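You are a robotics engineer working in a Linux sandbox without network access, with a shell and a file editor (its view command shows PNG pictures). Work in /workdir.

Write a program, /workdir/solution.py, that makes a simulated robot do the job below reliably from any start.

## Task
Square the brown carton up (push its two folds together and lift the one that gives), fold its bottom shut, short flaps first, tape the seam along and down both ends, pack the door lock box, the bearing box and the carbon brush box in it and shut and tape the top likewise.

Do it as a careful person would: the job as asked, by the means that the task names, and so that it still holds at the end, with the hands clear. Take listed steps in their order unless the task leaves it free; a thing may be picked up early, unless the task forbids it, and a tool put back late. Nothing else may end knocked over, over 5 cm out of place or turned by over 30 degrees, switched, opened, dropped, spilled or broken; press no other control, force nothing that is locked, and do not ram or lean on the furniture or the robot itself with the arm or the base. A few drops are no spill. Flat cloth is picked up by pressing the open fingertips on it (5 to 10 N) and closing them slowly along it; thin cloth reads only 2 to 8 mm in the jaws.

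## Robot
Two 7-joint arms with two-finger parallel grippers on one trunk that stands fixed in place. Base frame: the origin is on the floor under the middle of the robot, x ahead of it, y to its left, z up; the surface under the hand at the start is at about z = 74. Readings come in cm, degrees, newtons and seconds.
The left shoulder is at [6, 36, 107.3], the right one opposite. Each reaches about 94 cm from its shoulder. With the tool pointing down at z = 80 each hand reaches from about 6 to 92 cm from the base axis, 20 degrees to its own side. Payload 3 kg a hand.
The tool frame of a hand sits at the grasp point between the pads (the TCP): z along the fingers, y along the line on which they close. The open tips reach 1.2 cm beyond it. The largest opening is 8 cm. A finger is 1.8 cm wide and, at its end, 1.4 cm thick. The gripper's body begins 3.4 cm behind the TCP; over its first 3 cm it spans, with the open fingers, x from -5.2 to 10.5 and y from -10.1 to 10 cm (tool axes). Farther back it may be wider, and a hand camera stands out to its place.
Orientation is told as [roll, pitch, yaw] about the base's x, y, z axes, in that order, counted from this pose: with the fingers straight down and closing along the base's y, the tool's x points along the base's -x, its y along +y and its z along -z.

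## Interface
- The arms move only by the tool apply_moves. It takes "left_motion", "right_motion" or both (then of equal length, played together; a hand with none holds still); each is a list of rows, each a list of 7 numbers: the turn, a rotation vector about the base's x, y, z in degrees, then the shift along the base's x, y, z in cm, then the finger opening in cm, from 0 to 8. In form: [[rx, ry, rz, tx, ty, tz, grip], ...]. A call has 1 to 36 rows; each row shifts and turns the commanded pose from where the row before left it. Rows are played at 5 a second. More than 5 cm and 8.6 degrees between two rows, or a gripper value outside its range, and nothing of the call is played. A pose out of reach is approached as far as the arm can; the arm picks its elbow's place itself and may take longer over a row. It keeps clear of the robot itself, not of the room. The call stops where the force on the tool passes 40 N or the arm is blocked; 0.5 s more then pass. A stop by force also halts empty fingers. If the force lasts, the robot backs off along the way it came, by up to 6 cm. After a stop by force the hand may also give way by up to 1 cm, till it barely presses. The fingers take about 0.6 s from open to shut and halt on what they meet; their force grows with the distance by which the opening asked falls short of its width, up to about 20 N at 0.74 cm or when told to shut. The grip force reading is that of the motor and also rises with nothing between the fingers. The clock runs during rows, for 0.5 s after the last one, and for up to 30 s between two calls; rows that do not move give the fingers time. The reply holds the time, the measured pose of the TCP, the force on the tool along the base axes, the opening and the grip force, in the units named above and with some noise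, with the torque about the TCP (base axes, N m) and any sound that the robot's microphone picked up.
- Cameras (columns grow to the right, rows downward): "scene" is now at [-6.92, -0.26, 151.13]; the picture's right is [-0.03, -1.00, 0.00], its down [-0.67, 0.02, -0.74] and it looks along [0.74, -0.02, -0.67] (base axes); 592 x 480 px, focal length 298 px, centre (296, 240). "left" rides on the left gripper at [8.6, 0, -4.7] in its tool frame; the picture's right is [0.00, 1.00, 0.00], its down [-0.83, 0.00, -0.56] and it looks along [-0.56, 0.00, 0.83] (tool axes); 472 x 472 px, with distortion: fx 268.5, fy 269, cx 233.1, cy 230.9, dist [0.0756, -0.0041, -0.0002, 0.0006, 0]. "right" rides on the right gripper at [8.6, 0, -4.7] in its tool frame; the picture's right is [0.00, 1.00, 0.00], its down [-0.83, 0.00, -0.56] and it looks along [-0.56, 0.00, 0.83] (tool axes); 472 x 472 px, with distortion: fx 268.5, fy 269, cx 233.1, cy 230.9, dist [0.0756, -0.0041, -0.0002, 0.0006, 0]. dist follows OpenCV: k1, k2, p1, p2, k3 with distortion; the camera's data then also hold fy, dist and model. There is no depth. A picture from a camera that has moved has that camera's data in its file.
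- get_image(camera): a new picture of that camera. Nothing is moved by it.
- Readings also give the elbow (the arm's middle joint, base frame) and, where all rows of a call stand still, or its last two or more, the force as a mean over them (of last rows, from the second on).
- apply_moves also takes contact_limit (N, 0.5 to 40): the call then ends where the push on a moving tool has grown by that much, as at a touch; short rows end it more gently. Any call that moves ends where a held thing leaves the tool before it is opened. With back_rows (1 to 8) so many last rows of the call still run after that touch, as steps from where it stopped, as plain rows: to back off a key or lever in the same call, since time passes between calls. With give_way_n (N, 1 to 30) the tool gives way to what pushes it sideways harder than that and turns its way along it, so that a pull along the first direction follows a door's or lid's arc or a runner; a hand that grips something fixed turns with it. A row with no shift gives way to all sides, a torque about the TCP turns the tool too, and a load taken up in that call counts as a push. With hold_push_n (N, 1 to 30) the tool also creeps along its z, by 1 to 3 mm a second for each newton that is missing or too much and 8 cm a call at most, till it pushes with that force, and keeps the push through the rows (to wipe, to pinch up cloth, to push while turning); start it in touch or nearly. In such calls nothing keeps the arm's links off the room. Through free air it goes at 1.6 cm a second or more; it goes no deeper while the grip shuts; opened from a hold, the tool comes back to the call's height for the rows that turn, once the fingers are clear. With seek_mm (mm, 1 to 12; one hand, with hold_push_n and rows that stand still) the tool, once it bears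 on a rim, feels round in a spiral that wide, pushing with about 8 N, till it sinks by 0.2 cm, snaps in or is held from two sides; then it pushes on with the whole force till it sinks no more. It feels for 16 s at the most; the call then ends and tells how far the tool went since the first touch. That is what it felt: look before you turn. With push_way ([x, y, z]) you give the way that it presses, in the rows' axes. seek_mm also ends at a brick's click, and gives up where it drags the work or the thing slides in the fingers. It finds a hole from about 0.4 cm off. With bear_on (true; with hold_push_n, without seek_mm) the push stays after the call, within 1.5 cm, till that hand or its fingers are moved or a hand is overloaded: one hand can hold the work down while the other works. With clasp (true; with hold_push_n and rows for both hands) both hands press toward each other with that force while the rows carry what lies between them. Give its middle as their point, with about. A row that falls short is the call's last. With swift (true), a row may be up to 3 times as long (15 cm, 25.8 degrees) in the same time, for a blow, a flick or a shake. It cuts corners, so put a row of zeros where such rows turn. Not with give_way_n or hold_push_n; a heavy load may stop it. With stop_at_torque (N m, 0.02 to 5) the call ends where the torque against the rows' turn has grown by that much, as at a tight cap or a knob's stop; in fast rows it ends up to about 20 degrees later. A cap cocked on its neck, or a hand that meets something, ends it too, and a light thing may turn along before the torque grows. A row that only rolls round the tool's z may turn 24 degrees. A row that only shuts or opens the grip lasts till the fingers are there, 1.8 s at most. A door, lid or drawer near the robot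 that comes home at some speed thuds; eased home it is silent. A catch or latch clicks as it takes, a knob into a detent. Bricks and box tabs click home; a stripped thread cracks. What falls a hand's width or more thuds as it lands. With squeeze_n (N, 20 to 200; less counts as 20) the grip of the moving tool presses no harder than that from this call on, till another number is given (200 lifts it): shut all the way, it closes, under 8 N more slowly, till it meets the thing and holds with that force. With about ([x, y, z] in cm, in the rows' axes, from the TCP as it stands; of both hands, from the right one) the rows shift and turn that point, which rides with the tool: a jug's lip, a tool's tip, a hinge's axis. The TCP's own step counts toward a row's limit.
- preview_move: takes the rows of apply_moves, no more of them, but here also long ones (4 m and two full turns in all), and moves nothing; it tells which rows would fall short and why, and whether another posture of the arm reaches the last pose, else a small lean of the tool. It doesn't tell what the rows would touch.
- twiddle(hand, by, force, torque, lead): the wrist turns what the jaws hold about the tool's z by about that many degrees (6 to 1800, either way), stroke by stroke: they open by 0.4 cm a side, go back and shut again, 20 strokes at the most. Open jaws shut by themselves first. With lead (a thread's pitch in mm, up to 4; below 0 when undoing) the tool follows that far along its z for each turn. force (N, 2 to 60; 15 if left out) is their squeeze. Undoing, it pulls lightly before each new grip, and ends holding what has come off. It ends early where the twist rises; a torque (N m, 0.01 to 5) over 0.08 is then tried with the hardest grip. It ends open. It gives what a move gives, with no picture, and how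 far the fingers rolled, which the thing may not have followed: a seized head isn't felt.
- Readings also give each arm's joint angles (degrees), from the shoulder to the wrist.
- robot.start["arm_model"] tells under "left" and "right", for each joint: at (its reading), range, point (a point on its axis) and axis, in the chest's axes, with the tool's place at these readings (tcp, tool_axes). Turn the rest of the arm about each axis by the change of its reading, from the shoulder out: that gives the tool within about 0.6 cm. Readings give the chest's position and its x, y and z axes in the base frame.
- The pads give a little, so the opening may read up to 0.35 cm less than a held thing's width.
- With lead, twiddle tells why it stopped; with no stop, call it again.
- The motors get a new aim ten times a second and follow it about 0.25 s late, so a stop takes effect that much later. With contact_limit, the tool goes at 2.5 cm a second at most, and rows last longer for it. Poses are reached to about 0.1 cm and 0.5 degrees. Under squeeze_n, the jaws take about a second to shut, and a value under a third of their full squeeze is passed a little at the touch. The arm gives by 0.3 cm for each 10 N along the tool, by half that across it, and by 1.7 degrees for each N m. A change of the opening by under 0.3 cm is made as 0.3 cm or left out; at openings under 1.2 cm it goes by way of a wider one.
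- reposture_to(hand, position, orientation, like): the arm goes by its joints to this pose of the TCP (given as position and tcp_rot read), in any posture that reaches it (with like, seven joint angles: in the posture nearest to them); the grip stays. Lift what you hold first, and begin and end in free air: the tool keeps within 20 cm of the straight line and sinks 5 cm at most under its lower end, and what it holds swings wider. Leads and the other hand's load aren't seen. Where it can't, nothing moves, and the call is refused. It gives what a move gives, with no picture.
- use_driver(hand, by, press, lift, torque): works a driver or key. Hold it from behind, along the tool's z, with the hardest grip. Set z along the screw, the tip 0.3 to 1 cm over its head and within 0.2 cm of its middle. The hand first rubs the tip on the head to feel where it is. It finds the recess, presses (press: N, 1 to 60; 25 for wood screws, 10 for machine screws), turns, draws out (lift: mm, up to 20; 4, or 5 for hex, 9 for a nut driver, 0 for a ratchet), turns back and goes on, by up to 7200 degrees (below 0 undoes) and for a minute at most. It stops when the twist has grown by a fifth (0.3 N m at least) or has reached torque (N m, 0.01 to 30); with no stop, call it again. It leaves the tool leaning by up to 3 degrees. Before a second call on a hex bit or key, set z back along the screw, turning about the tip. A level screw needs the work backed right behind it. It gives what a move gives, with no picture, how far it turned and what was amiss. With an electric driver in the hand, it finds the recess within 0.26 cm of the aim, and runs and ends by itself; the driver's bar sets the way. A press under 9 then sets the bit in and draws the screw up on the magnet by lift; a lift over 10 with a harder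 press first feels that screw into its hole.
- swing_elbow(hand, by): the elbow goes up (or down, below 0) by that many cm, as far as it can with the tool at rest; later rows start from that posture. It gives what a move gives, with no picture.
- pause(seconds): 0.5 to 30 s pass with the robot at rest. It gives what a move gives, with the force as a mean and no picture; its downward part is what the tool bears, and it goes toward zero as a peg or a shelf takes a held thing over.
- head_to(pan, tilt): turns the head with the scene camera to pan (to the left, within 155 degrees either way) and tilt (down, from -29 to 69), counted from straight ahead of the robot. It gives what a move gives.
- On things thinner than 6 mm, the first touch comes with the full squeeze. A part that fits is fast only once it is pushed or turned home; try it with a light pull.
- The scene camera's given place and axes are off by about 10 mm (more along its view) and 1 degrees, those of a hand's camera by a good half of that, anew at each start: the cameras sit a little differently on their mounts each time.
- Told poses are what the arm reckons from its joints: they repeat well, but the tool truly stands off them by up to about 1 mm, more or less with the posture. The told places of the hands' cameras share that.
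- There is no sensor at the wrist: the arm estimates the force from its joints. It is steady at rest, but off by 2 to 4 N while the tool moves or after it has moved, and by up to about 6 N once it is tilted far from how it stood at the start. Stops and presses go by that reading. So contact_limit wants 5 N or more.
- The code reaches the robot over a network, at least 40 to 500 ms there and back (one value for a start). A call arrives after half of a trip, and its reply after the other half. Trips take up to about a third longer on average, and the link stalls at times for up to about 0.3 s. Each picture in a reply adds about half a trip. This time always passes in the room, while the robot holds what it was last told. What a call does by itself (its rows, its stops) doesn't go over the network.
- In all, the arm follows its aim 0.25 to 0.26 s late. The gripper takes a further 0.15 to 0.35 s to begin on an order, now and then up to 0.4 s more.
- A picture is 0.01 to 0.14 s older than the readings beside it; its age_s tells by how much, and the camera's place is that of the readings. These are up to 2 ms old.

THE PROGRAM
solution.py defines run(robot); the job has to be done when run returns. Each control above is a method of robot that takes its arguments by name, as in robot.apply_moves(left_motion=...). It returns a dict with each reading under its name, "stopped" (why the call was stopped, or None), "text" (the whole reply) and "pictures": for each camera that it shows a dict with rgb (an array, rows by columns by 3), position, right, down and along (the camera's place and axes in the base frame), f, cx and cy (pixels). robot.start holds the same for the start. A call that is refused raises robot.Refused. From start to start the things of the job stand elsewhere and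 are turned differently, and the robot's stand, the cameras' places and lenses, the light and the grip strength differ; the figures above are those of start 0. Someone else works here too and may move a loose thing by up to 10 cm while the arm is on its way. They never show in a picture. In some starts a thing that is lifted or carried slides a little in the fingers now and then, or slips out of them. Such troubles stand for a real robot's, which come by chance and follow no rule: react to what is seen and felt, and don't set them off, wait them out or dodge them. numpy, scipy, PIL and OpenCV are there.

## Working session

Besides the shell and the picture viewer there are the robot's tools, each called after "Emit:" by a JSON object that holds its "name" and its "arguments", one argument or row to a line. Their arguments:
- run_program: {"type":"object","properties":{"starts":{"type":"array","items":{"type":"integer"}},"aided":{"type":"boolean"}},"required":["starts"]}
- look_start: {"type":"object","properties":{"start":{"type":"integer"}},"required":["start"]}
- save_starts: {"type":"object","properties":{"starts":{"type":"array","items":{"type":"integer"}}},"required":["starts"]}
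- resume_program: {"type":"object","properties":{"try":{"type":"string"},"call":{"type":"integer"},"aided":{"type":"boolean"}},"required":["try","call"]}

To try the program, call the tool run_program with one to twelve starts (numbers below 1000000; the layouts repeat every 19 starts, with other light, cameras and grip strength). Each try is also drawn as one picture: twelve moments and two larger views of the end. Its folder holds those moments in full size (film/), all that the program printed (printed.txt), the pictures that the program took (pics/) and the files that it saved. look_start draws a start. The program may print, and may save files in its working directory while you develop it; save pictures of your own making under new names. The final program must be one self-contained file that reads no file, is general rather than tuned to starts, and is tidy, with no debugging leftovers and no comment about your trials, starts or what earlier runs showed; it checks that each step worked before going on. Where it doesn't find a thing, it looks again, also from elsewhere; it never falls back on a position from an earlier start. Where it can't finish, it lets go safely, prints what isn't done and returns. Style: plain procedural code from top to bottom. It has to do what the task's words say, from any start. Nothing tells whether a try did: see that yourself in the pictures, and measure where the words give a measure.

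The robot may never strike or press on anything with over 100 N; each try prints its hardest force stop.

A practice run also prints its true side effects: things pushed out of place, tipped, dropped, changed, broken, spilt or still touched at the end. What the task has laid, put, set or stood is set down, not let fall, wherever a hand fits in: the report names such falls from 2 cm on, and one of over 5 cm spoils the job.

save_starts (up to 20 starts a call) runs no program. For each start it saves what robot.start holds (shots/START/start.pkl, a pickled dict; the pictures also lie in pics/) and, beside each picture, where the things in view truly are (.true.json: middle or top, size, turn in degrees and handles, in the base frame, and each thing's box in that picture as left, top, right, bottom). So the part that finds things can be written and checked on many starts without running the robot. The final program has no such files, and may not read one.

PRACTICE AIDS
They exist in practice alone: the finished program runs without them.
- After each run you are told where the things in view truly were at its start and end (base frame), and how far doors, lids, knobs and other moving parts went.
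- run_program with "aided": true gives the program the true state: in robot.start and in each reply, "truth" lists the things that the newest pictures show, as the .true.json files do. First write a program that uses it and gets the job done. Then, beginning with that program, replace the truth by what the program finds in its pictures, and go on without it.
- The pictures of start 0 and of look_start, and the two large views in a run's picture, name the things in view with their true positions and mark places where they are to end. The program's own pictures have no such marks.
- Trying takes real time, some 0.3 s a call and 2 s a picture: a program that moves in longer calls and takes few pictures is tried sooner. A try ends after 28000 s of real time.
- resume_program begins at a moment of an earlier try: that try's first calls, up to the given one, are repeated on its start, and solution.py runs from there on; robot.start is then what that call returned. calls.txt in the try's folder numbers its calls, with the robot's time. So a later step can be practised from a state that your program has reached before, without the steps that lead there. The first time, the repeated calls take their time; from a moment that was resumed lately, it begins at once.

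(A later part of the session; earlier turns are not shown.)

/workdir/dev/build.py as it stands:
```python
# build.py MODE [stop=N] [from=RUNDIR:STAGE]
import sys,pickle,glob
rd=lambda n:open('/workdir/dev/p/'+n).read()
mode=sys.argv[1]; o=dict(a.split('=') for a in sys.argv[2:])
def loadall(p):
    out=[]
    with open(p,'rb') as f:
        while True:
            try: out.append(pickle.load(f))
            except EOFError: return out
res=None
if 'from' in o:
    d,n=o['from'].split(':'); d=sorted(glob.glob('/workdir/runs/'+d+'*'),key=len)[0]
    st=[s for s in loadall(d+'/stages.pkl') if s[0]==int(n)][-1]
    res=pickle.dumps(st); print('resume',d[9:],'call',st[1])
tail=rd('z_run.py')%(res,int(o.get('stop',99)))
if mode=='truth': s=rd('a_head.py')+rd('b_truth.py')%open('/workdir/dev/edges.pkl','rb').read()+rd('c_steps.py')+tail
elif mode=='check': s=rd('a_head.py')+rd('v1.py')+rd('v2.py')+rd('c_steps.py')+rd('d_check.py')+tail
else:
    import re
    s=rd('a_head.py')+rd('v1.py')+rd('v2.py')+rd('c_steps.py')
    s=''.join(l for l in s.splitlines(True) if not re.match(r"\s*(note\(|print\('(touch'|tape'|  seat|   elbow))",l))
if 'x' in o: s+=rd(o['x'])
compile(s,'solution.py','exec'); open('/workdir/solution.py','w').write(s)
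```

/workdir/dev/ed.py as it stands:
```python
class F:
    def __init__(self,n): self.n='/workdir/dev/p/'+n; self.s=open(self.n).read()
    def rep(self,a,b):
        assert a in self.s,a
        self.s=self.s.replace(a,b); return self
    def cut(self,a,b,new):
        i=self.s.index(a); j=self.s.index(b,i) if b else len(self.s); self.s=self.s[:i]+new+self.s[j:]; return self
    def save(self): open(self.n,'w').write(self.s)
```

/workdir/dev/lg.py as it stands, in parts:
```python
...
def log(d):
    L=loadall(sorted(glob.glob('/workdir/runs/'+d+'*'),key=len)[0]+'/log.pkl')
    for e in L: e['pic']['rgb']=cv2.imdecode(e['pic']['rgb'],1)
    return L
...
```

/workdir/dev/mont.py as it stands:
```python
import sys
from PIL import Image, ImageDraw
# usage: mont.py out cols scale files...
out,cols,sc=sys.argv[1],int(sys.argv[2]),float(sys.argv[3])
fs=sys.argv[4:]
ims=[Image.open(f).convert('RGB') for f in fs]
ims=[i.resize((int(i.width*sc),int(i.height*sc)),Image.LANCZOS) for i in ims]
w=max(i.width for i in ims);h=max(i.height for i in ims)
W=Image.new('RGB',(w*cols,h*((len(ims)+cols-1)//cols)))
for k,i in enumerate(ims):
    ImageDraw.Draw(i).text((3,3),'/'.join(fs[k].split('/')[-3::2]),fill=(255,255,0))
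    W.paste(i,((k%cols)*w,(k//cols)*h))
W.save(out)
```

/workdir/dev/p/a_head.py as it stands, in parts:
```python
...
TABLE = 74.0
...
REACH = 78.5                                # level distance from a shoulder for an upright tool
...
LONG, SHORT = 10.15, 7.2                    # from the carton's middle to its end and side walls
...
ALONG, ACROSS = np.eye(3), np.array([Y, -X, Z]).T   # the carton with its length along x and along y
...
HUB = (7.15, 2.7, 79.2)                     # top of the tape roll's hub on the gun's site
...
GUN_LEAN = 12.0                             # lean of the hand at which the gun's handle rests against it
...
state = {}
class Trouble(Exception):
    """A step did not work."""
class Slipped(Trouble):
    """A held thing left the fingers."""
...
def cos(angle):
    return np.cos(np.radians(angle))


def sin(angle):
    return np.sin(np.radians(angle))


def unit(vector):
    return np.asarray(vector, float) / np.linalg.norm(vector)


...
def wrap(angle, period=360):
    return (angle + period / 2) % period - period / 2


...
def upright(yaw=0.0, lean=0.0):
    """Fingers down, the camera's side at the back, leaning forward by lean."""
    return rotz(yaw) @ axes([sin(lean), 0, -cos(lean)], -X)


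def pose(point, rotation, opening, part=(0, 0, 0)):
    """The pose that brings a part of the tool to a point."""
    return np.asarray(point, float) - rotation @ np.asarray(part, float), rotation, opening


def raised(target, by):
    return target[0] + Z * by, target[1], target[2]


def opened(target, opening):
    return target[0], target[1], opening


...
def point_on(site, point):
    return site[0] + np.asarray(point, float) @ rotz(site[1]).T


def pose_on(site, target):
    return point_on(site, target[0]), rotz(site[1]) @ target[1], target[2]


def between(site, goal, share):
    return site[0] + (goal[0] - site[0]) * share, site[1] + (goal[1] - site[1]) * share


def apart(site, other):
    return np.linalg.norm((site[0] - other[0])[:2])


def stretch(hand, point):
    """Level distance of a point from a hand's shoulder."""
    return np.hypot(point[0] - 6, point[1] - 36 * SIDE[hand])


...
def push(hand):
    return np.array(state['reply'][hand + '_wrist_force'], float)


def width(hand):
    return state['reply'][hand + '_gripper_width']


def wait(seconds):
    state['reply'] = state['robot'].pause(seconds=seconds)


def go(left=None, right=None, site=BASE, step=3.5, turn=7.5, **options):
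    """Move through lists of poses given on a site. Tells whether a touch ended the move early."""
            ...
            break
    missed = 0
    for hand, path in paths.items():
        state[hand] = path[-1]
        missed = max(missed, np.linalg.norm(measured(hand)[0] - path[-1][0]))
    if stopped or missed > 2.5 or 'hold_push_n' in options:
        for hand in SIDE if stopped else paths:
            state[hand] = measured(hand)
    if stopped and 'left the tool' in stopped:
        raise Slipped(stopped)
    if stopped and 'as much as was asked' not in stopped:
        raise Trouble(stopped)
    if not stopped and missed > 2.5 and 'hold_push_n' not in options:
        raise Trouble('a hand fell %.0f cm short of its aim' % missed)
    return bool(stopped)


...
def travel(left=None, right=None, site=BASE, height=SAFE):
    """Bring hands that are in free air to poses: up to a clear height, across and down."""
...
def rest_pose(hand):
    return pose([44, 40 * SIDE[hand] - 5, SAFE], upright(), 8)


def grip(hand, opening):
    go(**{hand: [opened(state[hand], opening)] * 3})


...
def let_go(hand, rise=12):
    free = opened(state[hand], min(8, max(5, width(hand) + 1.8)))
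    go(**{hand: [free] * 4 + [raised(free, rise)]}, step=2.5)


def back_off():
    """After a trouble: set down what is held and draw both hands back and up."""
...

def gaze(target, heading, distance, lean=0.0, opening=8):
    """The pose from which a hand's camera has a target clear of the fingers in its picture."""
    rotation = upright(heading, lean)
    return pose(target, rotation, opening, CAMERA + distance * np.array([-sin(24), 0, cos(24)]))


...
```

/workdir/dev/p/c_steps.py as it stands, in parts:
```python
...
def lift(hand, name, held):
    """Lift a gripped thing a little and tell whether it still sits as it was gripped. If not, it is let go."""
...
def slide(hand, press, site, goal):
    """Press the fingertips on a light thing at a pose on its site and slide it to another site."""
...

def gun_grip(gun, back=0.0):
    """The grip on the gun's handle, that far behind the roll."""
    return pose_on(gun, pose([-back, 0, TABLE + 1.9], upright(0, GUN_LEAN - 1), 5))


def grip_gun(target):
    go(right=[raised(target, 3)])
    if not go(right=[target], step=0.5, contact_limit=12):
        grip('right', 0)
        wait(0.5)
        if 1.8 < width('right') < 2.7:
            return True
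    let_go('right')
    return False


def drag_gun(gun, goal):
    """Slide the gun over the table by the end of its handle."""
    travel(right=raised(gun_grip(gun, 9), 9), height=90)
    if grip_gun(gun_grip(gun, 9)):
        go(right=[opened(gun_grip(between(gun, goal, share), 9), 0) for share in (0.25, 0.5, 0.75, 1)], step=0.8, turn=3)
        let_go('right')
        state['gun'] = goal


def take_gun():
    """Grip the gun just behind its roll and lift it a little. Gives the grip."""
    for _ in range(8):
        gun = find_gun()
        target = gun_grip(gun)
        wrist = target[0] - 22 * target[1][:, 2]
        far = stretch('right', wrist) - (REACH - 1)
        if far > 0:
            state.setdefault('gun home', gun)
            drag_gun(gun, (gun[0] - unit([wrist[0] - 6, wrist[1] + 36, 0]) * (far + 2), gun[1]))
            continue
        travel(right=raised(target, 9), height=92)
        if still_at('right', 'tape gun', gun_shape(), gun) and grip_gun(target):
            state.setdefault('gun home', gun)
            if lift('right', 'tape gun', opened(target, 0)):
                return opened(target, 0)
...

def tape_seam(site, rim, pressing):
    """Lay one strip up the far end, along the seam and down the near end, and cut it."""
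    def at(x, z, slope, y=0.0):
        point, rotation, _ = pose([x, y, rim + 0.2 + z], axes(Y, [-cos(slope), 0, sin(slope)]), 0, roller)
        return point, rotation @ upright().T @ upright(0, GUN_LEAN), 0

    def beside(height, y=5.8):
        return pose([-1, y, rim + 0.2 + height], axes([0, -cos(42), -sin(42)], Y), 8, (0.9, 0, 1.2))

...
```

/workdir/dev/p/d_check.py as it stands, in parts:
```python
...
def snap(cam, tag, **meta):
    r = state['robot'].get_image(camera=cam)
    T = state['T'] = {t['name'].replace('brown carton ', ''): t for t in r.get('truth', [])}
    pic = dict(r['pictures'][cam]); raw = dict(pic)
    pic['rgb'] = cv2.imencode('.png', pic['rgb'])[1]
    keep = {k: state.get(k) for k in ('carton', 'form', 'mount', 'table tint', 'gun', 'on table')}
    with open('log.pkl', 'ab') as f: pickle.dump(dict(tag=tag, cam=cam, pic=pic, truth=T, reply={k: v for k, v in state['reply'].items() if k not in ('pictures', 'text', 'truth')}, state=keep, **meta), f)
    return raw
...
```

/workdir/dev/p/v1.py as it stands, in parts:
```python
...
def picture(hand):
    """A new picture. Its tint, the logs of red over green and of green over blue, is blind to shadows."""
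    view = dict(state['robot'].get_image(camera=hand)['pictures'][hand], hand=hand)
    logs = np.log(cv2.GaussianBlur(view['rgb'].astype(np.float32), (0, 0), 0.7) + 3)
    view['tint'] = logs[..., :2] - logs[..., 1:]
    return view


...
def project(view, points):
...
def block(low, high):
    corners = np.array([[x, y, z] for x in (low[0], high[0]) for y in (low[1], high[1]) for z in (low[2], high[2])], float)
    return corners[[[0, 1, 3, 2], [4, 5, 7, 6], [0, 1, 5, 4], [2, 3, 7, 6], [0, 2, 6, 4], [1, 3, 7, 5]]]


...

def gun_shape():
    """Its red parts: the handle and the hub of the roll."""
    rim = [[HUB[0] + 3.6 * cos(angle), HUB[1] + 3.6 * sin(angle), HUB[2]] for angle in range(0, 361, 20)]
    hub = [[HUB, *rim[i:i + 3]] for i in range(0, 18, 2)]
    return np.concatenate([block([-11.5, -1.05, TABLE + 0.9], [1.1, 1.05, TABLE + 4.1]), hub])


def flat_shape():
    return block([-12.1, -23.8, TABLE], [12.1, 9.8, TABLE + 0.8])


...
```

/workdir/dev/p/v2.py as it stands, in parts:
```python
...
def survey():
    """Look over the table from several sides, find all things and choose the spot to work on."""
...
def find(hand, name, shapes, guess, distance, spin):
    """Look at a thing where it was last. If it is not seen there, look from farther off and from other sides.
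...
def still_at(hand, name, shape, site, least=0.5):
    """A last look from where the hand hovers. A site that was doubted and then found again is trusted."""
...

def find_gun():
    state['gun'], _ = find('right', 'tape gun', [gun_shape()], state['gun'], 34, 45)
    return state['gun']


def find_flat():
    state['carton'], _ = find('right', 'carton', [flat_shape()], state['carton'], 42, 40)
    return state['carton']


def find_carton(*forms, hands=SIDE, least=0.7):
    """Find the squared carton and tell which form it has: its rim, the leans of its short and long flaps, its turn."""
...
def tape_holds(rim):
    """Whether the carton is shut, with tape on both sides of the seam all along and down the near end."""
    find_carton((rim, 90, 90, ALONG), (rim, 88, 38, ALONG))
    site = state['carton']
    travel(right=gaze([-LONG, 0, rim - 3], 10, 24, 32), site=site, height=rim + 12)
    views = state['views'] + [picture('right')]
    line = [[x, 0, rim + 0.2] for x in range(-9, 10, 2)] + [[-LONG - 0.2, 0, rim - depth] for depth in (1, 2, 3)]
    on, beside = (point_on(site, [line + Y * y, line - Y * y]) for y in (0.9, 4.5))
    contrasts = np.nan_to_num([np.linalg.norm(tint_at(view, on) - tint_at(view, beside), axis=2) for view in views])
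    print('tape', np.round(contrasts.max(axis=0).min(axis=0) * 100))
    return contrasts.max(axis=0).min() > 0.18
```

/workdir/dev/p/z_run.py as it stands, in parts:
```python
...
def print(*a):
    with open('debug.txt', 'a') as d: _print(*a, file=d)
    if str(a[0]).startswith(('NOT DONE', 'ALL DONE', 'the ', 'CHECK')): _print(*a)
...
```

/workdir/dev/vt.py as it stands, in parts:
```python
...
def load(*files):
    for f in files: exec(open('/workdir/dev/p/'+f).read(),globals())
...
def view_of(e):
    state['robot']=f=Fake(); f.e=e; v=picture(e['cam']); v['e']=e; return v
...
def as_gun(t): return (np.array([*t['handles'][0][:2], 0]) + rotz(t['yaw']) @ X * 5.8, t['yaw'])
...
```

```bash
cd /workdir/runs; python ../dev/mont.py /tmp/a.png 3 1.1 040_start60/pics/{156_left,170_right,172_right,174_right,176_right,178_right}.png; cat ../dev/vt.py; cat ../dev/kin.py | head -50
```

```text
# test harness: loads head + vision with a fake robot replaying logged pictures
import sys,numpy as np,cv2
from lg import log,sheet
from itertools import combinations
from scipy.ndimage import map_coordinates
FINGER_ROW=305; PRIOR=4
def load(*files):
    for f in files: exec(open('/workdir/dev/p/'+f).read(),globals())
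class Fake:
    def get_image(self,camera): return {'pictures':{camera:self.e['pic']}}
def view_of(e):
    state['robot']=f=Fake(); f.e=e; v=picture(e['cam']); v['e']=e; return v
import pickle
_C={}
def first(V):
    left=[v for v in V if v['hand']=='left']; right=[v for v in V if v['hand']=='right']
    th=[('carton',flat_shape(),locate(V[4:],'carton',flat_shape,site_at(72,-15,0),17,48)[0]),('tape gun',gun_shape(),locate(right,'tape gun',gun_shape,site_at(76,-55,10),19,55)[0])]
    return th+[(n,box_shape(BOXES[n]),locate(left,n,lambda:box_shape(BOXES[n]),site_at(73,14,0),26,90)[0]) for n in BOXES]
def setup(d,redo=False):
    L=log(d); V=[view_of(e) for e in L if e['tag']=='survey' and e['cam']!='scene']
    state['mount']={h:np.zeros(6) for h in SIDE}; state['table tint']={h:table_tint([v for v in V if v['hand']==h]) for h in SIDE}
    try: M=pickle.load(open('/workdir/dev/mounts.pkl','rb'))
    except Exception: M={}
    if d not in M or redo: state['places']=calibrate(V,first(V)); M[d]=state['mount']; pickle.dump(M,open('/workdir/dev/mounts.pkl','wb'))
    state['mount']=M[d]
    return L,V
def draw(v,faces,like=None):
    im=v['rgb'].copy() if like is None else np.dstack([(like*200).astype(np.uint8)]*3)
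    im=cv2.resize(im,None,fx=2,fy=2,interpolation=cv2.INTER_CUBIC)
    c,n,l=outline(v,faces)
    for p in project(v,edge_points(faces).reshape(-1,3)[c]): cv2.circle(im,tuple(np.round(p*2+0.5).astype(int).tolist()),1,(0,255,0),-1)
    return im
def as_box(t): return site_at(*t['centre'][:2], t['yaw'])
def as_gun(t): return (np.array([*t['handles'][0][:2], 0]) + rotz(t['yaw']) @ X * 5.8, t['yaw'])
def as_flat(t): return site_at(*t['centre'][:2], t['yaw'] + 90)
def err(s,t,p=360): return np.r_[(s[0]-t[0])[:2],wrap(s[1]-t[1],p)]
RUNS=['038_start%d'%s for s in (0,6,27,23,31,36)]
def carton_truth(T,shape):
    P=lambda k:np.array(T[k]['centre'])
    if 'brown carton' in T and 'back wall' in T: c=(P('brown carton')+P('back wall'))/2
    elif 'left wall' in T and 'right wall' in T: c=(P('left wall')+P('right wall'))/2
    else: return None
    if shape=='on end': d=P('brown carton')-P('back wall'); yaw=np.degrees(np.arctan2(d[1],d[0]))
    else: yaw=T['brown carton']['yaw'] if 'brown carton' in T else T['inside']['yaw']
    return site_at(c[0],c[1],wrap(yaw,90))
def form(shape,rim,lean):
    A=rotz(90); I=np.eye(3)
    return {'lying':(BOTTOM_RIM,0,0,turn_about(Y,-90)@A),'open':(rim,lean,lean,A),'short up':(rim,8,lean,A),'short in':(rim,88,lean,A),'spun':(rim,88,lean,I),
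      'roof':(rim,88,38,I),'shut':(rim,90,90,I),'on end':(TOP_RIM,0,0,turn_about(Y,-90)),'upright':(rim,0,0,I),'long out':(rim,0,FLARE,I),'long out spun':(rim,0,FLARE,A)}[shape]
def groups(L):
    out=[];prev=None
    for e in L:
        if e['tag']=='carton':
            if prev is not None and prev['tag']=='carton' and prev['reply']['time']==e['reply']['time']: out[-1].append(e)
            else: out.append([e])
        prev=e
    return out
import numpy as np, pickle
from scipy.spatial.transform import Rotation as Rot
_m = pickle.load(open('/workdir/shots/0/start.pkl','rb'))['arm_model']
CH = np.array([0,0,107.3])
def rod(a,t):
    K=np.array([[0,-a[2],a[1]],[a[2],0,-a[0]],[-a[1],a[0],0]])
    return np.eye(3)+np.sin(t)*K+(1-np.cos(t))*K@K
def fk(h,q,full=False):
    m=_m[h]; R=np.eye(3); t=np.zeros(3); P=[];A=[]
    for i in range(7):
        a=np.array(m['axis'][i]);a=a/np.linalg.norm(a);p=np.array(m['point'][i])
        P.append(R@p+t+CH);A.append(R@a)
        Ri=rod(a,np.radians(q[i]-m['at'][i]))
        t=t+R@(p-Ri@p);R=R@Ri
    tcp=R@np.array(m['tcp'])+t+CH; T=R@np.array(m['tool_axes']).T
    return (tcp,T,np.array(P),np.array(A)) if full else (tcp,T)
def ik(h,p,R,q0=None,it=100,rest=None):
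    m=_m[h];lo,hi=np.array(m['range']).T
    q=np.array(m['at'] if q0 is None else q0,float)
    for k in range(it):
        tcp,T,P,A=fk(h,q,True)
        e=np.r_[(p-tcp)/20,Rot.from_matrix(R@T.T).as_rotvec()]
        if np.linalg.norm(e)<1e-3: break
        J=np.vstack([np.cross(A,tcp-P).T/20,A.T])
        mid=(lo+hi)/2; w=np.clip(np.minimum(q-lo,hi-q)/25,0.05,1)
        Jw=J*w
        dq=w*(Jw.T@np.linalg.solve(Jw@Jw.T+2e-3*np.eye(6),e))
        dq=np.degrees(dq);dq*=min(1,12/np.abs(dq).max())
        q=np.clip(q+dq,lo+1,hi-1)
    tcp,T=fk(h,q)
    return q,np.linalg.norm(p-tcp),np.degrees(np.linalg.norm(Rot.from_matrix(R@T.T).as_rotvec()))
```

View /tmp/a.png

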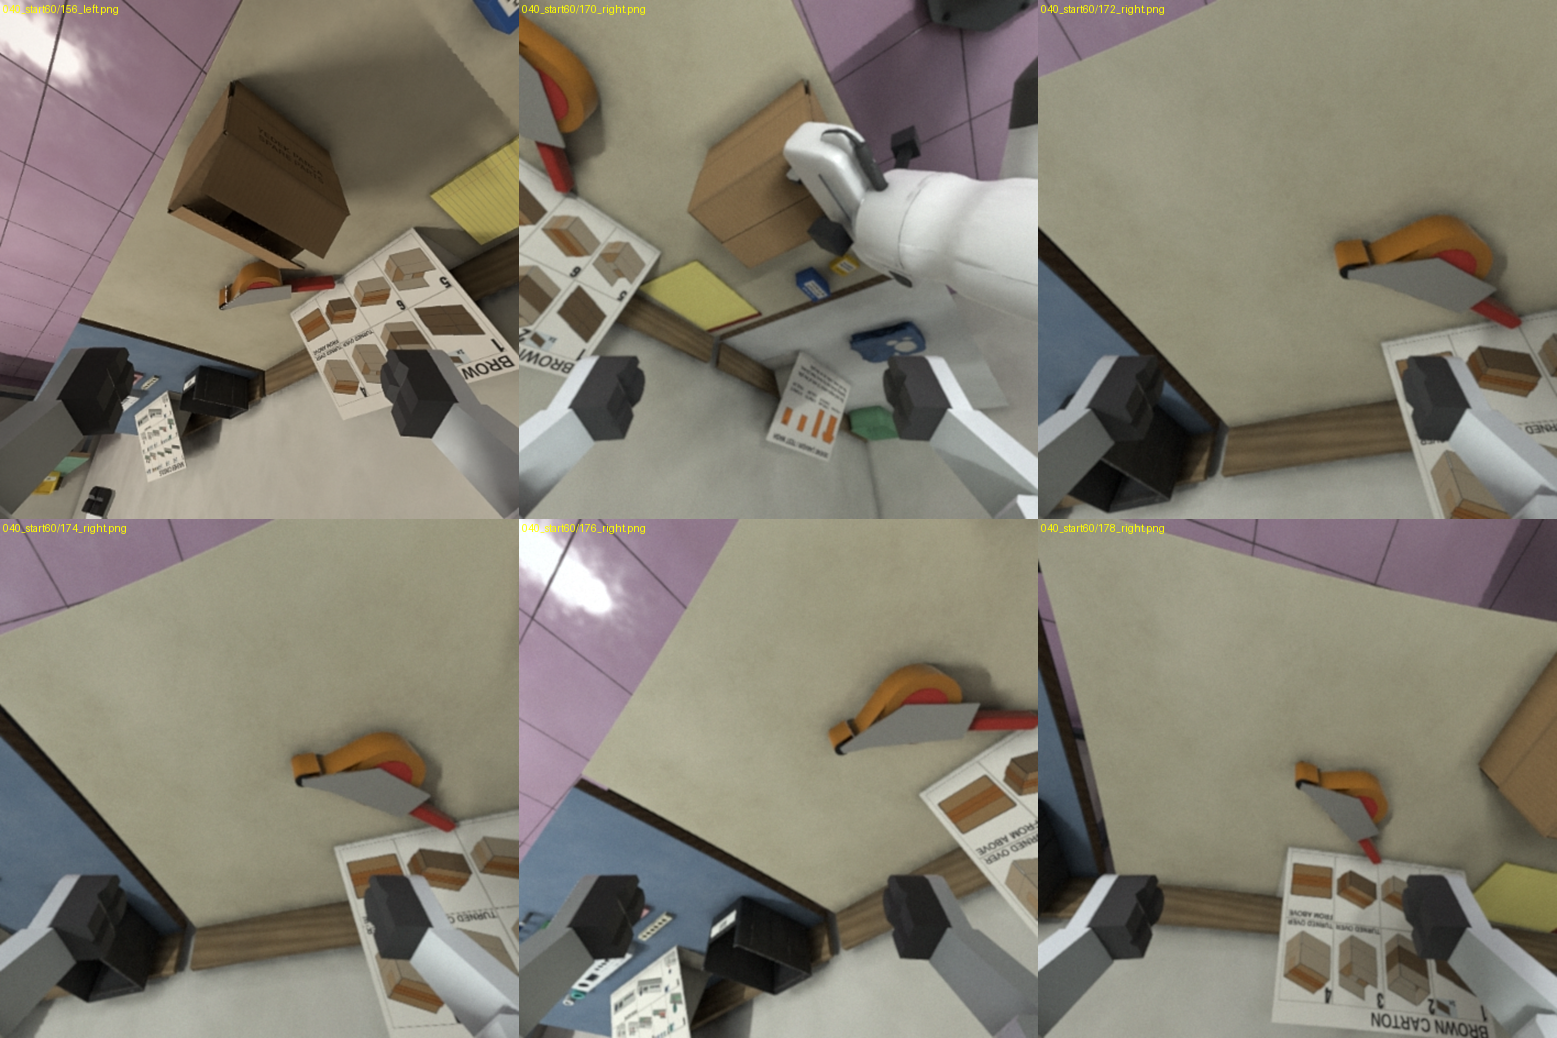

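```bash
cd /workdir/dev; cat lg.py; cat > t14.py <<'E'
import vt,sys; from vt import *
vt.load('a_head.py','v1.py'); globals().update(vars(vt))
L=log('040_start60'); E=[e for e in L if 'find_gun' in e['tag']]
ims=[]
for e in E:
    t=e['truth'].get('red tape gun'); print(e['tag'],t)
for e,z in ((E[0],79.2),(E[0],74.3),(E[-4],79.3),(E[-2],79.3),(E[-1],79.3),(E[-2],78.2)):
    state.update(e['state']); v=view_of(e); t=e['truth']['red tape gun']; g=as_gun(t)
    xs,ys=np.arange(-14,22,1/20),np.arange(10,-10,-1/20)
    P=point_on(g,np.stack(np.broadcast_arrays(xs[None],ys[:,None],z),-1))
    uv=project(v,P).astype(np.float32); im=cv2.remap(v['rgb'],uv[...,0],uv[...,1],cv2.INTER_CUBIC)
    for x in range(-14,22,2):
        for y in range(-10,10,2): cv2.circle(im,((x+14)*20,(10-y)*20),3 if x%10==0 and y%10==0 else 1,(0,255,255),-1)
    ims.append(im)
cv2.imwrite('/tmp/a.png',np.vstack([np.hstack(ims[i:i+2]) for i in (0,2,4)])[...,::-1])
E
python t14.py
```

```text
import pickle,glob,cv2,numpy as np,sys
def loadall(p):
    out=[]
    with open(p,'rb') as f:
        while True:
            try: out.append(pickle.load(f))
            except EOFError: return out
def log(d):
    L=loadall(sorted(glob.glob('/workdir/runs/'+d+'*'),key=len)[0]+'/log.pkl')
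    for e in L: e['pic']['rgb']=cv2.imdecode(e['pic']['rgb'],1)
    return L
def sheet(ims,cols,out='/tmp/m.png',scale=1,labels=None):
    ims=[cv2.resize(np.ascontiguousarray(i),None,fx=scale,fy=scale,interpolation=cv2.INTER_AREA if scale<1 else cv2.INTER_CUBIC) for i in ims]
    h=max(i.shape[0] for i in ims);w=max(i.shape[1] for i in ims)
    W=np.zeros((h*((len(ims)+cols-1)//cols),w*cols,3),np.uint8)
    for k,i in enumerate(ims):
        if labels: cv2.putText(i,str(labels[k]),(3,14),0,0.45,(255,255,0),1)
        W[k//cols*h:k//cols*h+i.shape[0],k%cols*w:k%cols*w+i.shape[1]]=i
    cv2.imwrite(out,W[...,::-1])
if __name__=='__main__':
    ims=[];lab=[]
    for d in sys.argv[4:]:
        for i,e in enumerate(log(d)):
            if any(k in e['tag']+' '+e.get('shape','')+' '+e['cam'] for k in sys.argv[3].split(',')): ims.append(e['pic']['rgb']);lab.append(f"{d} {i} {e['tag']} {e.get('shape','')}")
    sheet(ims,int(sys.argv[1]),scale=float(sys.argv[2]),labels=lab)
find find_gun take_gun {'name': 'red tape gun', 'centre': [70.5, -57.0, 76.9], 'size': [30.7, 12.5, 5.8], 'yaw': 12.0, 'tilt': 0, 'foot_top_z': [74.0, 79.8], 'handles': [[61.7, -60.6, 76.9]]}
find find_gun take_gun {'name': 'red tape gun', 'centre': [87.8, -40.6, 76.7], 'size': [30.7, 12.5, 5.8], 'yaw': -140.0, 'tilt': 176, 'foot_top_z': [72.7, 80.8], 'handles': [[96.1, -35.9, 76.1]]}
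find find_gun take_gun {'name': 'red tape gun', 'centre': [87.8, -40.6, 76.7], 'size': [30.7, 12.5, 5.8], 'yaw': -140.0, 'tilt': 176, 'foot_top_z': [72.7, 80.8], 'handles': [[96.1, -35.9, 76.1]]}
find find_gun take_gun {'name': 'red tape gun', 'centre': [87.8, -40.6, 76.7], 'size': [30.7, 12.5, 5.8], 'yaw': -140.0, 'tilt': 176, 'foot_top_z': [72.7, 80.8], 'handles': [[96.1, -35.9, 76.1]]}
find find_gun take_gun NoneTraceback (most recent call last):
  File "/workdir/dev/t14.py", line 8, in <module>
    state.update(e['state']); v=view_of(e); t=e['truth']['red tape gun']; g=as_gun(t)
                                              ~~~~~~~~~~^^^^^^^^^^^^^^^^
KeyError: 'red tape gun'
```

View /tmp/a.png

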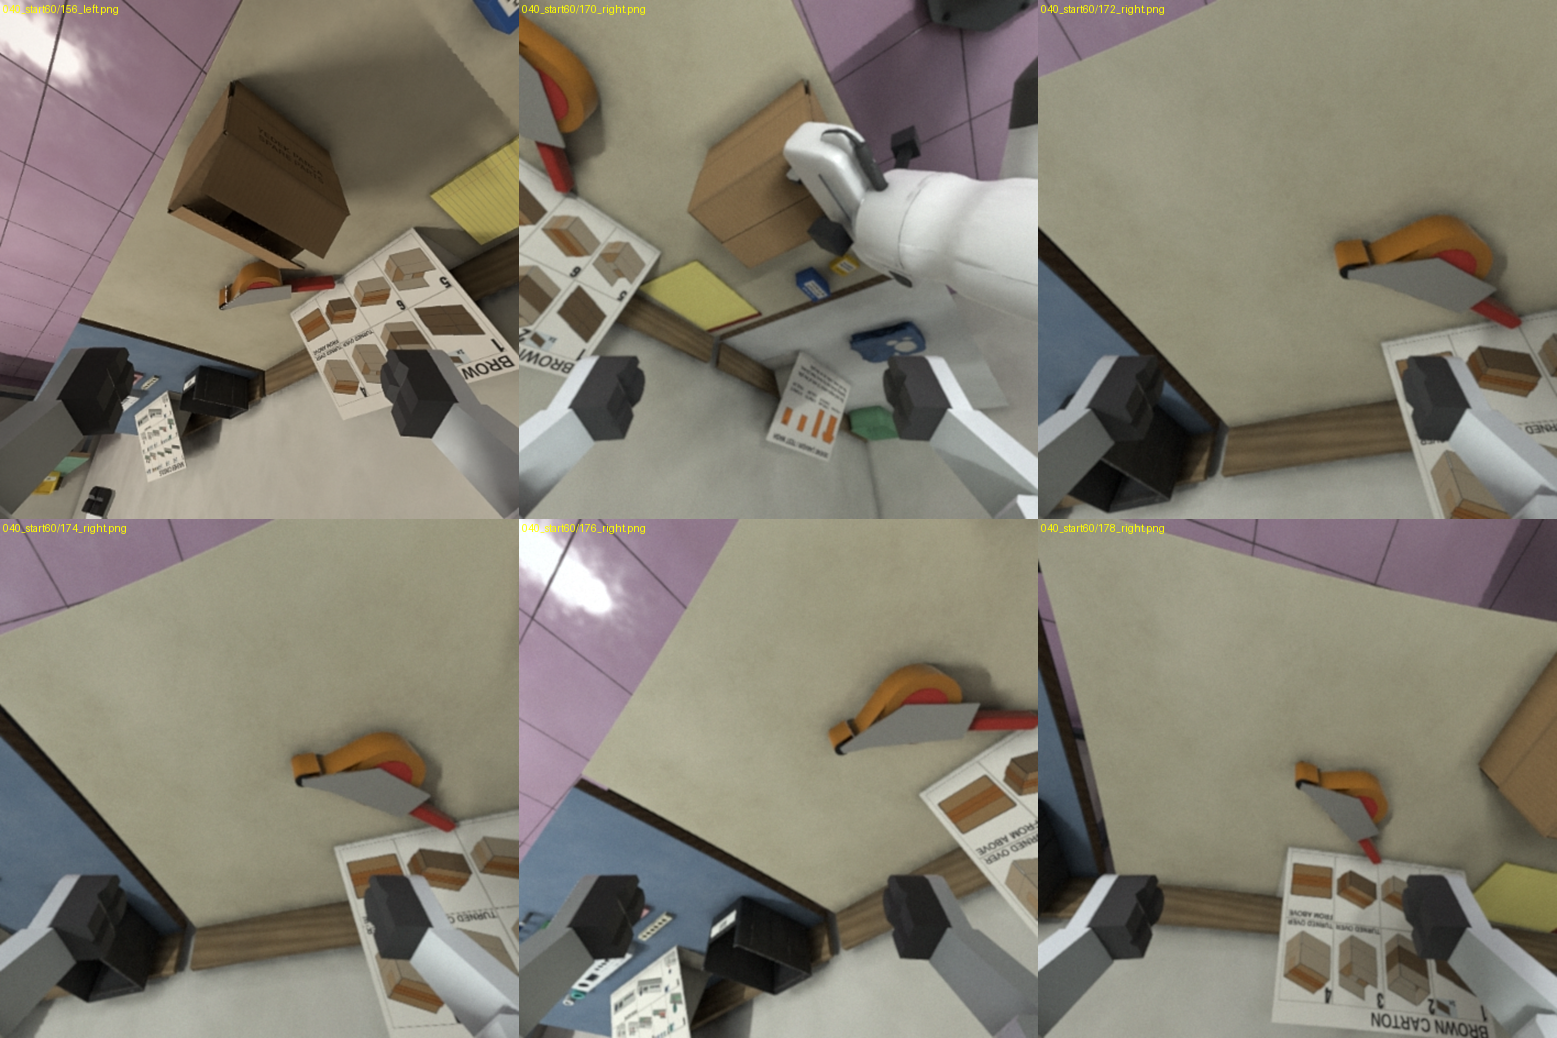

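```bash
cd /workdir/dev; sed -i "s/t=e\['truth'\]\['red tape gun'\]/t=e['truth'].get('red tape gun') or t/; s/    t=e\['truth'\].get('red tape gun'); print.*/    pass/" t14.py; python t14.py
```

```text
(no output)
```

View /tmp/a.png

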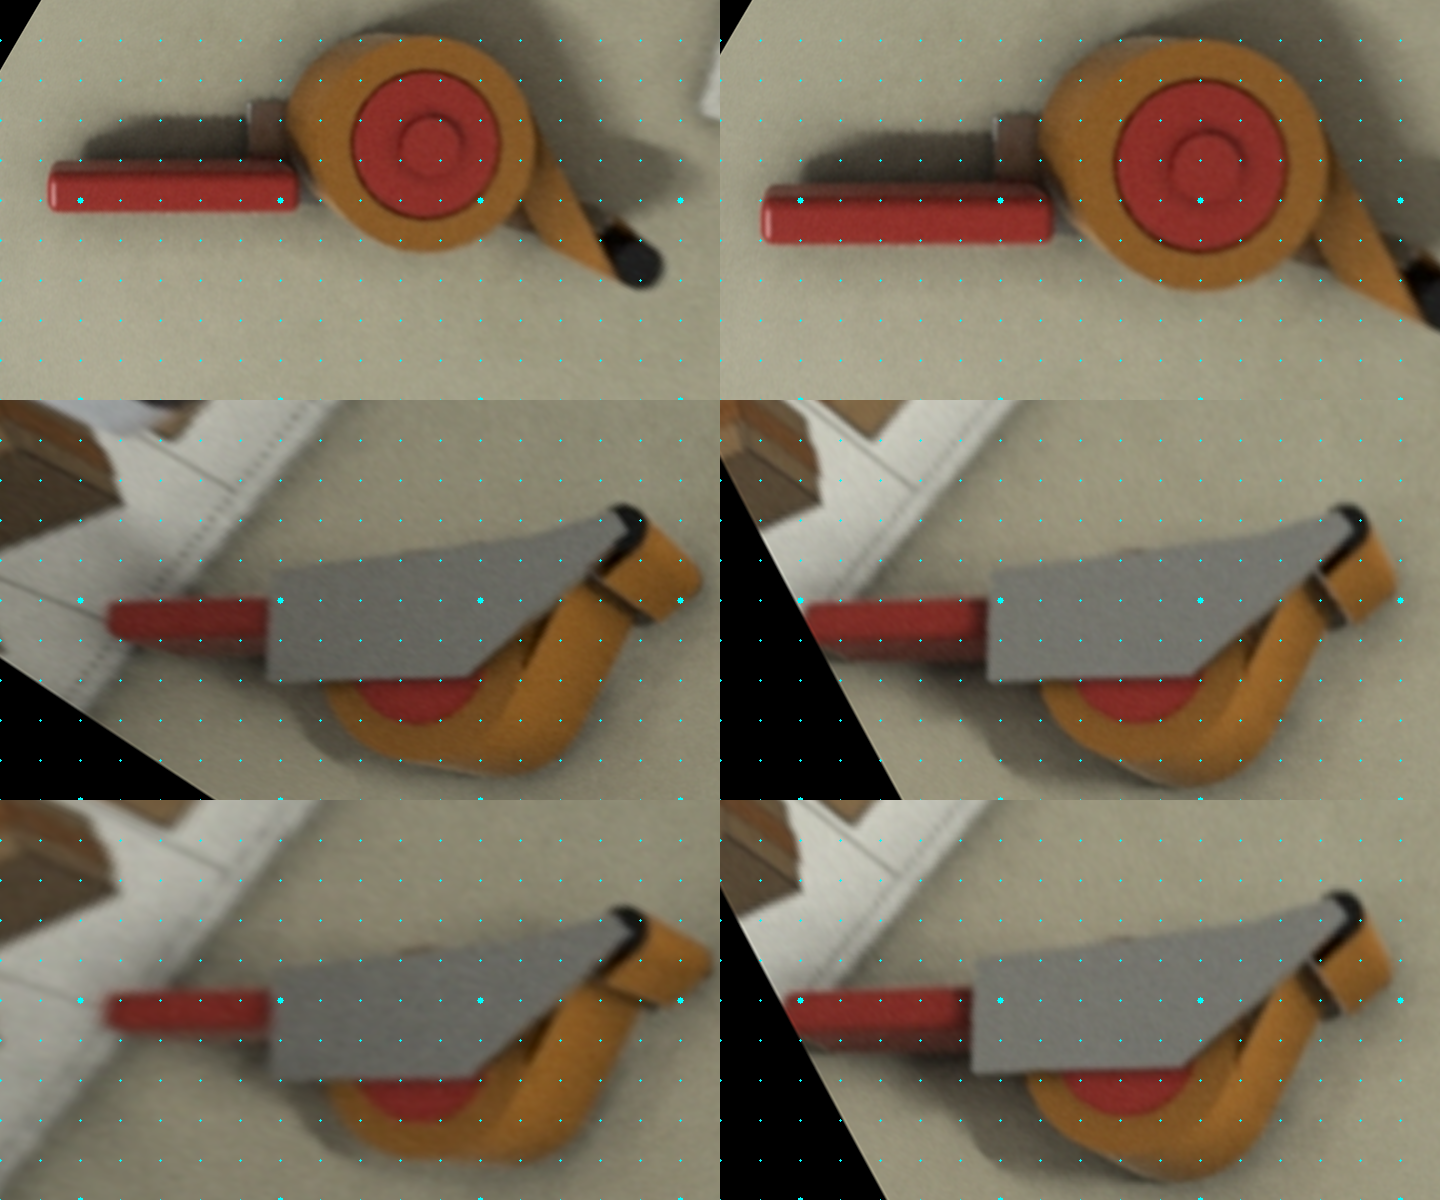

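```bash
cd /workdir; for d in runs/041_*; do echo $d $(grep "^touch" $d/debug.txt | cut -c7-11) $(grep -A1 "^far wall" $d/debug.txt | tail -n 2 | grep -o "snap"); done; cp -r dev/p dev/p_ctx3; cd dev; python - <<'E'
from ed import F
F('v1.py').cut('def gun_shape():','def flat_shape','''def gun_shape(hub_up=True):
    """Its red parts: the handle and the hub of the roll. Upside down, its side plate hides most of the hub."""
    angles = np.linspace(0, 360, 19) if hub_up else np.linspace(20, 160, 9)
    rim = HUB + 3.6 * np.column_stack([cos(angles), sin(angles), 0 * angles])
    hub = [[HUB if hub_up else (rim[0] + rim[-1]) / 2, *rim[i:i + 3]] for i in range(0, len(rim) - 1, 2)]
    if hub_up:
        return np.concatenate([block([-11.5, -1.05, TABLE + 0.9], [1.1, 1.05, TABLE + 4.1]), hub])
    return np.concatenate([block([-11.5, -1.05, TABLE + 0.4], [-0.8, 1.05, TABLE + 3.6]), hub]) * [1, -1, 1]


''').save()
F('v2.py').cut('def find_gun():','def find_flat','''def find_gun():
    """Its site and whether it lies with the hub up."""
    (place, yaw), which = find('right', 'tape gun', [gun_shape(True), gun_shape(False)], state['gun'], 34, 180)
    state['gun'] = place, wrap(yaw)
    return state['gun'], which == 0


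''').rep('''    find_carton((rim, 90, 90, ALONG), (rim, 88, 38, ALONG))
    site = state['carton']
    travel(right=gaze([-LONG, 0, rim - 3], 10, 24, 32), site=site, height=rim + 12)
    views = state['views'] + [picture('right')]
''','''    travel(right=gaze([-LONG, 0, rim - 3], 10, 24, 32), site=state['carton'], height=rim + 12)
    end_view = picture('right')
    find_carton((rim, 90, 90, ALONG), (rim, 88, 38, ALONG))
    site, views = state['carton'], state['views'] + [end_view]
''').save()
F('a_head.py').rep('''def gaze(target''','''def attempt(action, *arguments):
    """Tells whether an action went through. If not, the hands back off."""
    try:
        action(*arguments)
        return True
    except Trouble as trouble:
        print(trouble)
        back_off()
        return False


def gaze(target''').rep('''    if stopped and 'left the tool' in stopped:
        raise Slipped(stopped)''','''    if stopped and 'left the tool' in stopped:
        raise Slipped('a held thing slipped from the fingers')''').save()
c=F('c_steps.py')
c.cut('def gun_grip(','def tape_seam','''def gun_grip(gun, back=0.0):
    """The grip on the gun's handle, that far behind the roll."""
    return pose_on(gun, pose([-back, 0, TABLE + 1.9], upright(0, GUN_LEAN - 1), 5))


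def grip_gun(target):
    go(right=[raised(target, 3)])
    if not go(right=[target], step=0.5, contact_limit=12):
        grip('right', 0)
        wait(0.5)
        if 1.8 < width('right') < 2.7:
            return True
    let_go('right')
    return False


def drag_gun(gun, goal):
    """Slide the gun over the table by the end of its handle."""
    travel(right=raised(gun_grip(gun, 9), 9), height=96)
    if grip_gun(gun_grip(gun, 9)):
        go(right=[opened(gun_grip(between(gun, goal, share), 9), 0) for share in (0.25, 0.5, 0.75, 1)], step=0.8, turn=3)
        let_go('right')
        state['gun'] = goal


def push_gun(gun, hub_up, goal):
    """Press on the roll and slide it to a point."""
    roll = point_on(gun, [HUB[0], HUB[1] if hub_up else -1, 0])
    heading = np.degrees(np.arctan2(roll[1] + 36, roll[0] - 6))
    lean = np.interp(stretch('right', roll), [REACH - 4, REACH + 12], [10, 45])
    press = pose([0, 0, TABLE + 5.8], upright(0, lean), 1.0, (0.9, 0, 1.2))
    travel(right=raised(press, 6), site=(roll, heading))
    slide('right', press, (roll, heading), (goal, heading))
    state['gun'] = (gun[0] + goal - roll, gun[1])


def lay_gun(gun, hub_up, goal):
    """Lift the gun by the end of its handle until it hangs, and lay it down on a site with the hub up."""
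    turns = [(wrap(gun[1] + half, 360), wrap(goal[1] + half + 180 * (not hub_up), 360)) for half in (0, 180)]
    first, last = min(turns, key=lambda yaws: max(abs(yaws[0] + 12), abs(yaws[1] + 12)))
    end = point_on(gun, [-9.7, 0, TABLE + 2.1])
    travel(right=pose(end + 9 * Z, upright(first), 6))
    if not grip_gun(pose(end, upright(first), 6)):
        return
    print('CHECK yaws', first, last)
    nose = point_on(goal, [GUN_LENGTH - 9.7, 0, TABLE + 2.1])
    ...


def take_gun():
    """Grip the gun just behind its roll and lift it a little. Gives the grip."""
    for _ in range(8):
        gun, hub_up = find_gun()
        target = gun_grip(gun)
        wrist = target[0] - 22 * target[1][:, 2]
        far = stretch('right', wrist) - (REACH - 1)
        if far > 0:
            state.setdefault('gun home', gun)
            drag_gun(gun, (gun[0] - unit([wrist[0] - 6, wrist[1] + 36, 0]) * (far + 2), gun[1]))
            continue
        travel(right=raised(target, 9), height=92)
        if still_at('right', 'tape gun', gun_shape(), gun) and grip_gun(target):
            state.setdefault('gun home', gun)
            if lift('right', 'tape gun', opened(target, 0)):
                return opened(target, 0)
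    raise Trouble('the tape gun could not be gripped')


def return_gun():
    for _ in range(3):
        (gun, hub_up), home = find_gun(), state['gun home']
        if apart(gun, home) < 2 and abs(gun[1] - home[1]) < 10:
            return
        drag_gun(gun, home)
    raise Trouble('the tape gun is not back in its place')


''').save()
E
cat > p/x2.py <<'E'

def experiment():
    survey()
    travel(left=rest_pose('left'))
    gun, up = find_gun()
    end = point_on(gun, [-9.7, 0, TABLE + 2.1]); yaw = gun[1]
    travel(right=pose(end + 9 * Z, upright(yaw), 6))
    grip_gun(pose(end, upright(yaw), 6))
    state['reply'] = state['robot'].head_to(pan=-32, tilt=36)
    def show(tag):
        snap('scene', tag); g = state['T'].get('red tape gun'); r = state['reply']
        print('CHECK', tag, np.round(r['right_position'], 1), np.round(push('right')), width('right'), g and (g['centre'], g['yaw'], g['tilt'], g['foot_top_z'], g['handles']), state['heard'])
    show('gripped')
    for up in (8, 16, 22, 26, 31):
        go(right=[pose(end + up * Z + X * (66 - end[0]) * up / 31, upright(yaw), 0)], step=1.2); show('up %d' % up)
    top = state['right'][0]
    for lean in (-15, -30, -45):
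        go(right=[pose(top, upright(yaw, lean), 0)], turn=3); show('lean %d' % lean)
    go(right=[pose(top, upright(yaw, 0), 0)], turn=3); show('back')
STEPS = (('x', experiment, ()),)
E
python build.py check x=x2.py
```

```text
runs/041_start46 0.803 0.783
runs/041_start47 0.903 0.933
runs/041_start48 1.183 1.183
runs/041_start49 1.063 0.903
runs/041_start50 1.023 1.093 snap
runs/041_start52 1.243 1.213 snap
runs/041_start53 1.233 1.143
runs/041_start54 1.093 1.033 snap
```

Emit:
{"name": "run_program", "arguments": {
  "starts": [102],
  "aided": true
}}

```text
start 102: the program ran to its end; ended at 58 s after 41 calls; force stops 0; side effects: none; picture: runs/045_start102/film.png
truly, at the start (base frame, cm): brown carton middle [66.0, -12.8, 74.2], turned -80.0 degrees; door lock box middle [64.7, 18.5, 76.0], turned 158.0 degrees; brown carton inside top [61.6, -13.6, 81.3], turned -80.0 degrees; bearing box middle [83.3, 24.3, 75.0], turned -155.0 degrees; carbon brush box middle [83.4, 8.0, 75.3], turned 49.0 degrees; brown carton back bottom flap middle [59.9, -28.1, 75.1], turned to 0.0 degrees (shut 90.0, open 0.0); brown carton front bottom flap middle [57.5, -14.3, 74.2], turned to 0.0 degrees (shut 90.0, open 0.0); brown carton left bottom flap middle [57.4, -11.3, 74.8], turned to 0.0 degrees (shut 90.0, open 0.0); brown carton back wall middle [68.4, -26.6, 75.1], turned to 178.0 degrees (shut 90.0, open 0.0); brown carton left wall middle [65.5, -9.8, 74.8], turned to 2.0 degrees (shut 90.0, open 0.0); brown carton back top flap middle [76.9, -25.1, 75.1], turned to 0.0 degrees (shut 90.0, open 0.0); brown carton front top flap middle [74.5, -11.3, 74.2], turned to 0.0 degrees (shut 90.0, open 0.0); brown carton left top flap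 middle [73.6, -8.4, 74.8], turned to 0.0 degrees (shut 90.0, open 0.0)
truly, at the end (base frame, cm): brown carton middle [66.0, -12.8, 74.2], turned -80.0 degrees; door lock box middle [64.7, 18.5, 76.0], turned 158.0 degrees; brown carton inside top [61.6, -13.6, 81.3], turned -80.0 degrees; bearing box middle [83.3, 24.3, 75.0], turned -155.0 degrees; carbon brush box middle [83.4, 8.0, 75.3], turned 49.0 degrees; red tape gun middle [55.4, -60.4, 76.9], turned 12.0 degrees; brown carton right bottom flap middle [60.8, -31.0, 74.4], turned to -0.0 degrees (shut 90.0, open 0.0); brown carton back bottom flap middle [59.9, -28.1, 75.1], turned to 0.0 degrees (shut 90.0, open 0.0); brown carton back wall middle [68.4, -26.6, 75.1], turned to 178.0 degrees (shut 90.0, open 0.0)
truly, parts that move: brown carton back bottom flap turns from 90 (shut) to 0 (open) degrees: 0 at the start, 0 to 0 on the way, 0 at the end; brown carton front bottom flap turns from 90 (shut) to 0 (open) degrees: 0 at the start, 0 to 0 on the way, 0 at the end; brown carton left bottom flap turns from 90 (shut) to 0 (open) degrees: 0 at the start, 0 to 0 on the way, 0 at the end; brown carton back wall turns from 90 (shut) to 0 (open) degrees: 178 at the start, 178 to 178 on the way, 178 at the end; brown carton left wall turns from 90 (shut) to 0 (open) degrees: 2 at the start, 2 to 2 on the way, 2 at the end; brown carton back top flap turns from 90 (shut) to 0 (open) degrees: 0 at the start, 0 to 0 on the way, 0 at the end; brown carton front top flap turns from 90 (shut) to 0 (open) degrees: 0 at the start, 0 to 0 on the way, 0 at the end; brown carton left top flap turns from 90 (shut) to 0 (open) degrees: 0 at the start, 0 to 0 on the way, 0 at the end
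CHECK gripped [ 69.4 -62.2  76.1] [-0. -2. -0.] 2.2 ([81.3, -55.4, 76.9], 23.0, 0, [74.0, 79.8], [[73.4, -60.6, 76.9]]) 
CHECK up 8 [ 68.5 -62.3  84.1] [-1.  2. -3.] 2.2 ([80.1, -55.6, 80.9], 23.0, 17, [73.8, 88.1], [[72.5, -60.7, 83.6]]) 
CHECK up 16 [ 67.6 -62.3  92.1] [-0. -1. -3.] 2.2 ([77.6, -56.2, 84.8], 23.0, 35, [73.6, 96.1], [[71.2, -60.8, 90.2]]) 
CHECK up 22 [ 67.  -62.3  98. ] [ 0. -1. -4.] 2.2 ([76.1, -56.6, 89.5], 23.0, 42, [77.0, 101.9], [[70.4, -60.9, 95.7]]) 
CHECK up 26 [ 66.5 -62.3 102. ] [ 1. -1. -3.] 2.2 ([75.6, -56.7, 93.3], 23.0, 43, [80.7, 105.9], [[69.9, -60.9, 99.7]]) 
CHECK up 31 [ 65.9 -62.2 107. ] [ 2. -1. -4.] 2.2 ([74.9, -56.7, 98.2], 23.0, 43, [85.6, 110.9], [[69.3, -60.9, 104.6]]) 
CHECK lean -15 [ 66.  -62.3 107.1] [ 1.  0. -4.] 2.2 ([72.5, -57.7, 95.8], 22.0, 58, [81.2, 110.4], [[68.6, -61.2, 103.8]]) 
CHECK lean -30 [ 65.9 -62.2 107.1] [-1. -2. -5.] 2.2 ([69.5, -58.9, 94.2], 22.0, 74, [78.6, 109.8], [[67.7, -61.5, 103.2]]) 
CHECK lean -45 [ 66.  -62.3 107.1] [ 0. -1. -3.] 2.2 ([66.3, -60.3, 93.4], 28.0, 89, [78.0, 108.8], [[66.8, -62.0, 102.8]]) 
CHECK back [ 65.9 -62.4 107.1] [-1. -2. -4.] 2.2 ([74.7, -56.9, 98.1], 22.0, 45, [85.2, 110.9], [[69.2, -61.0, 104.6]]) 
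ALL DONE 58.3
```

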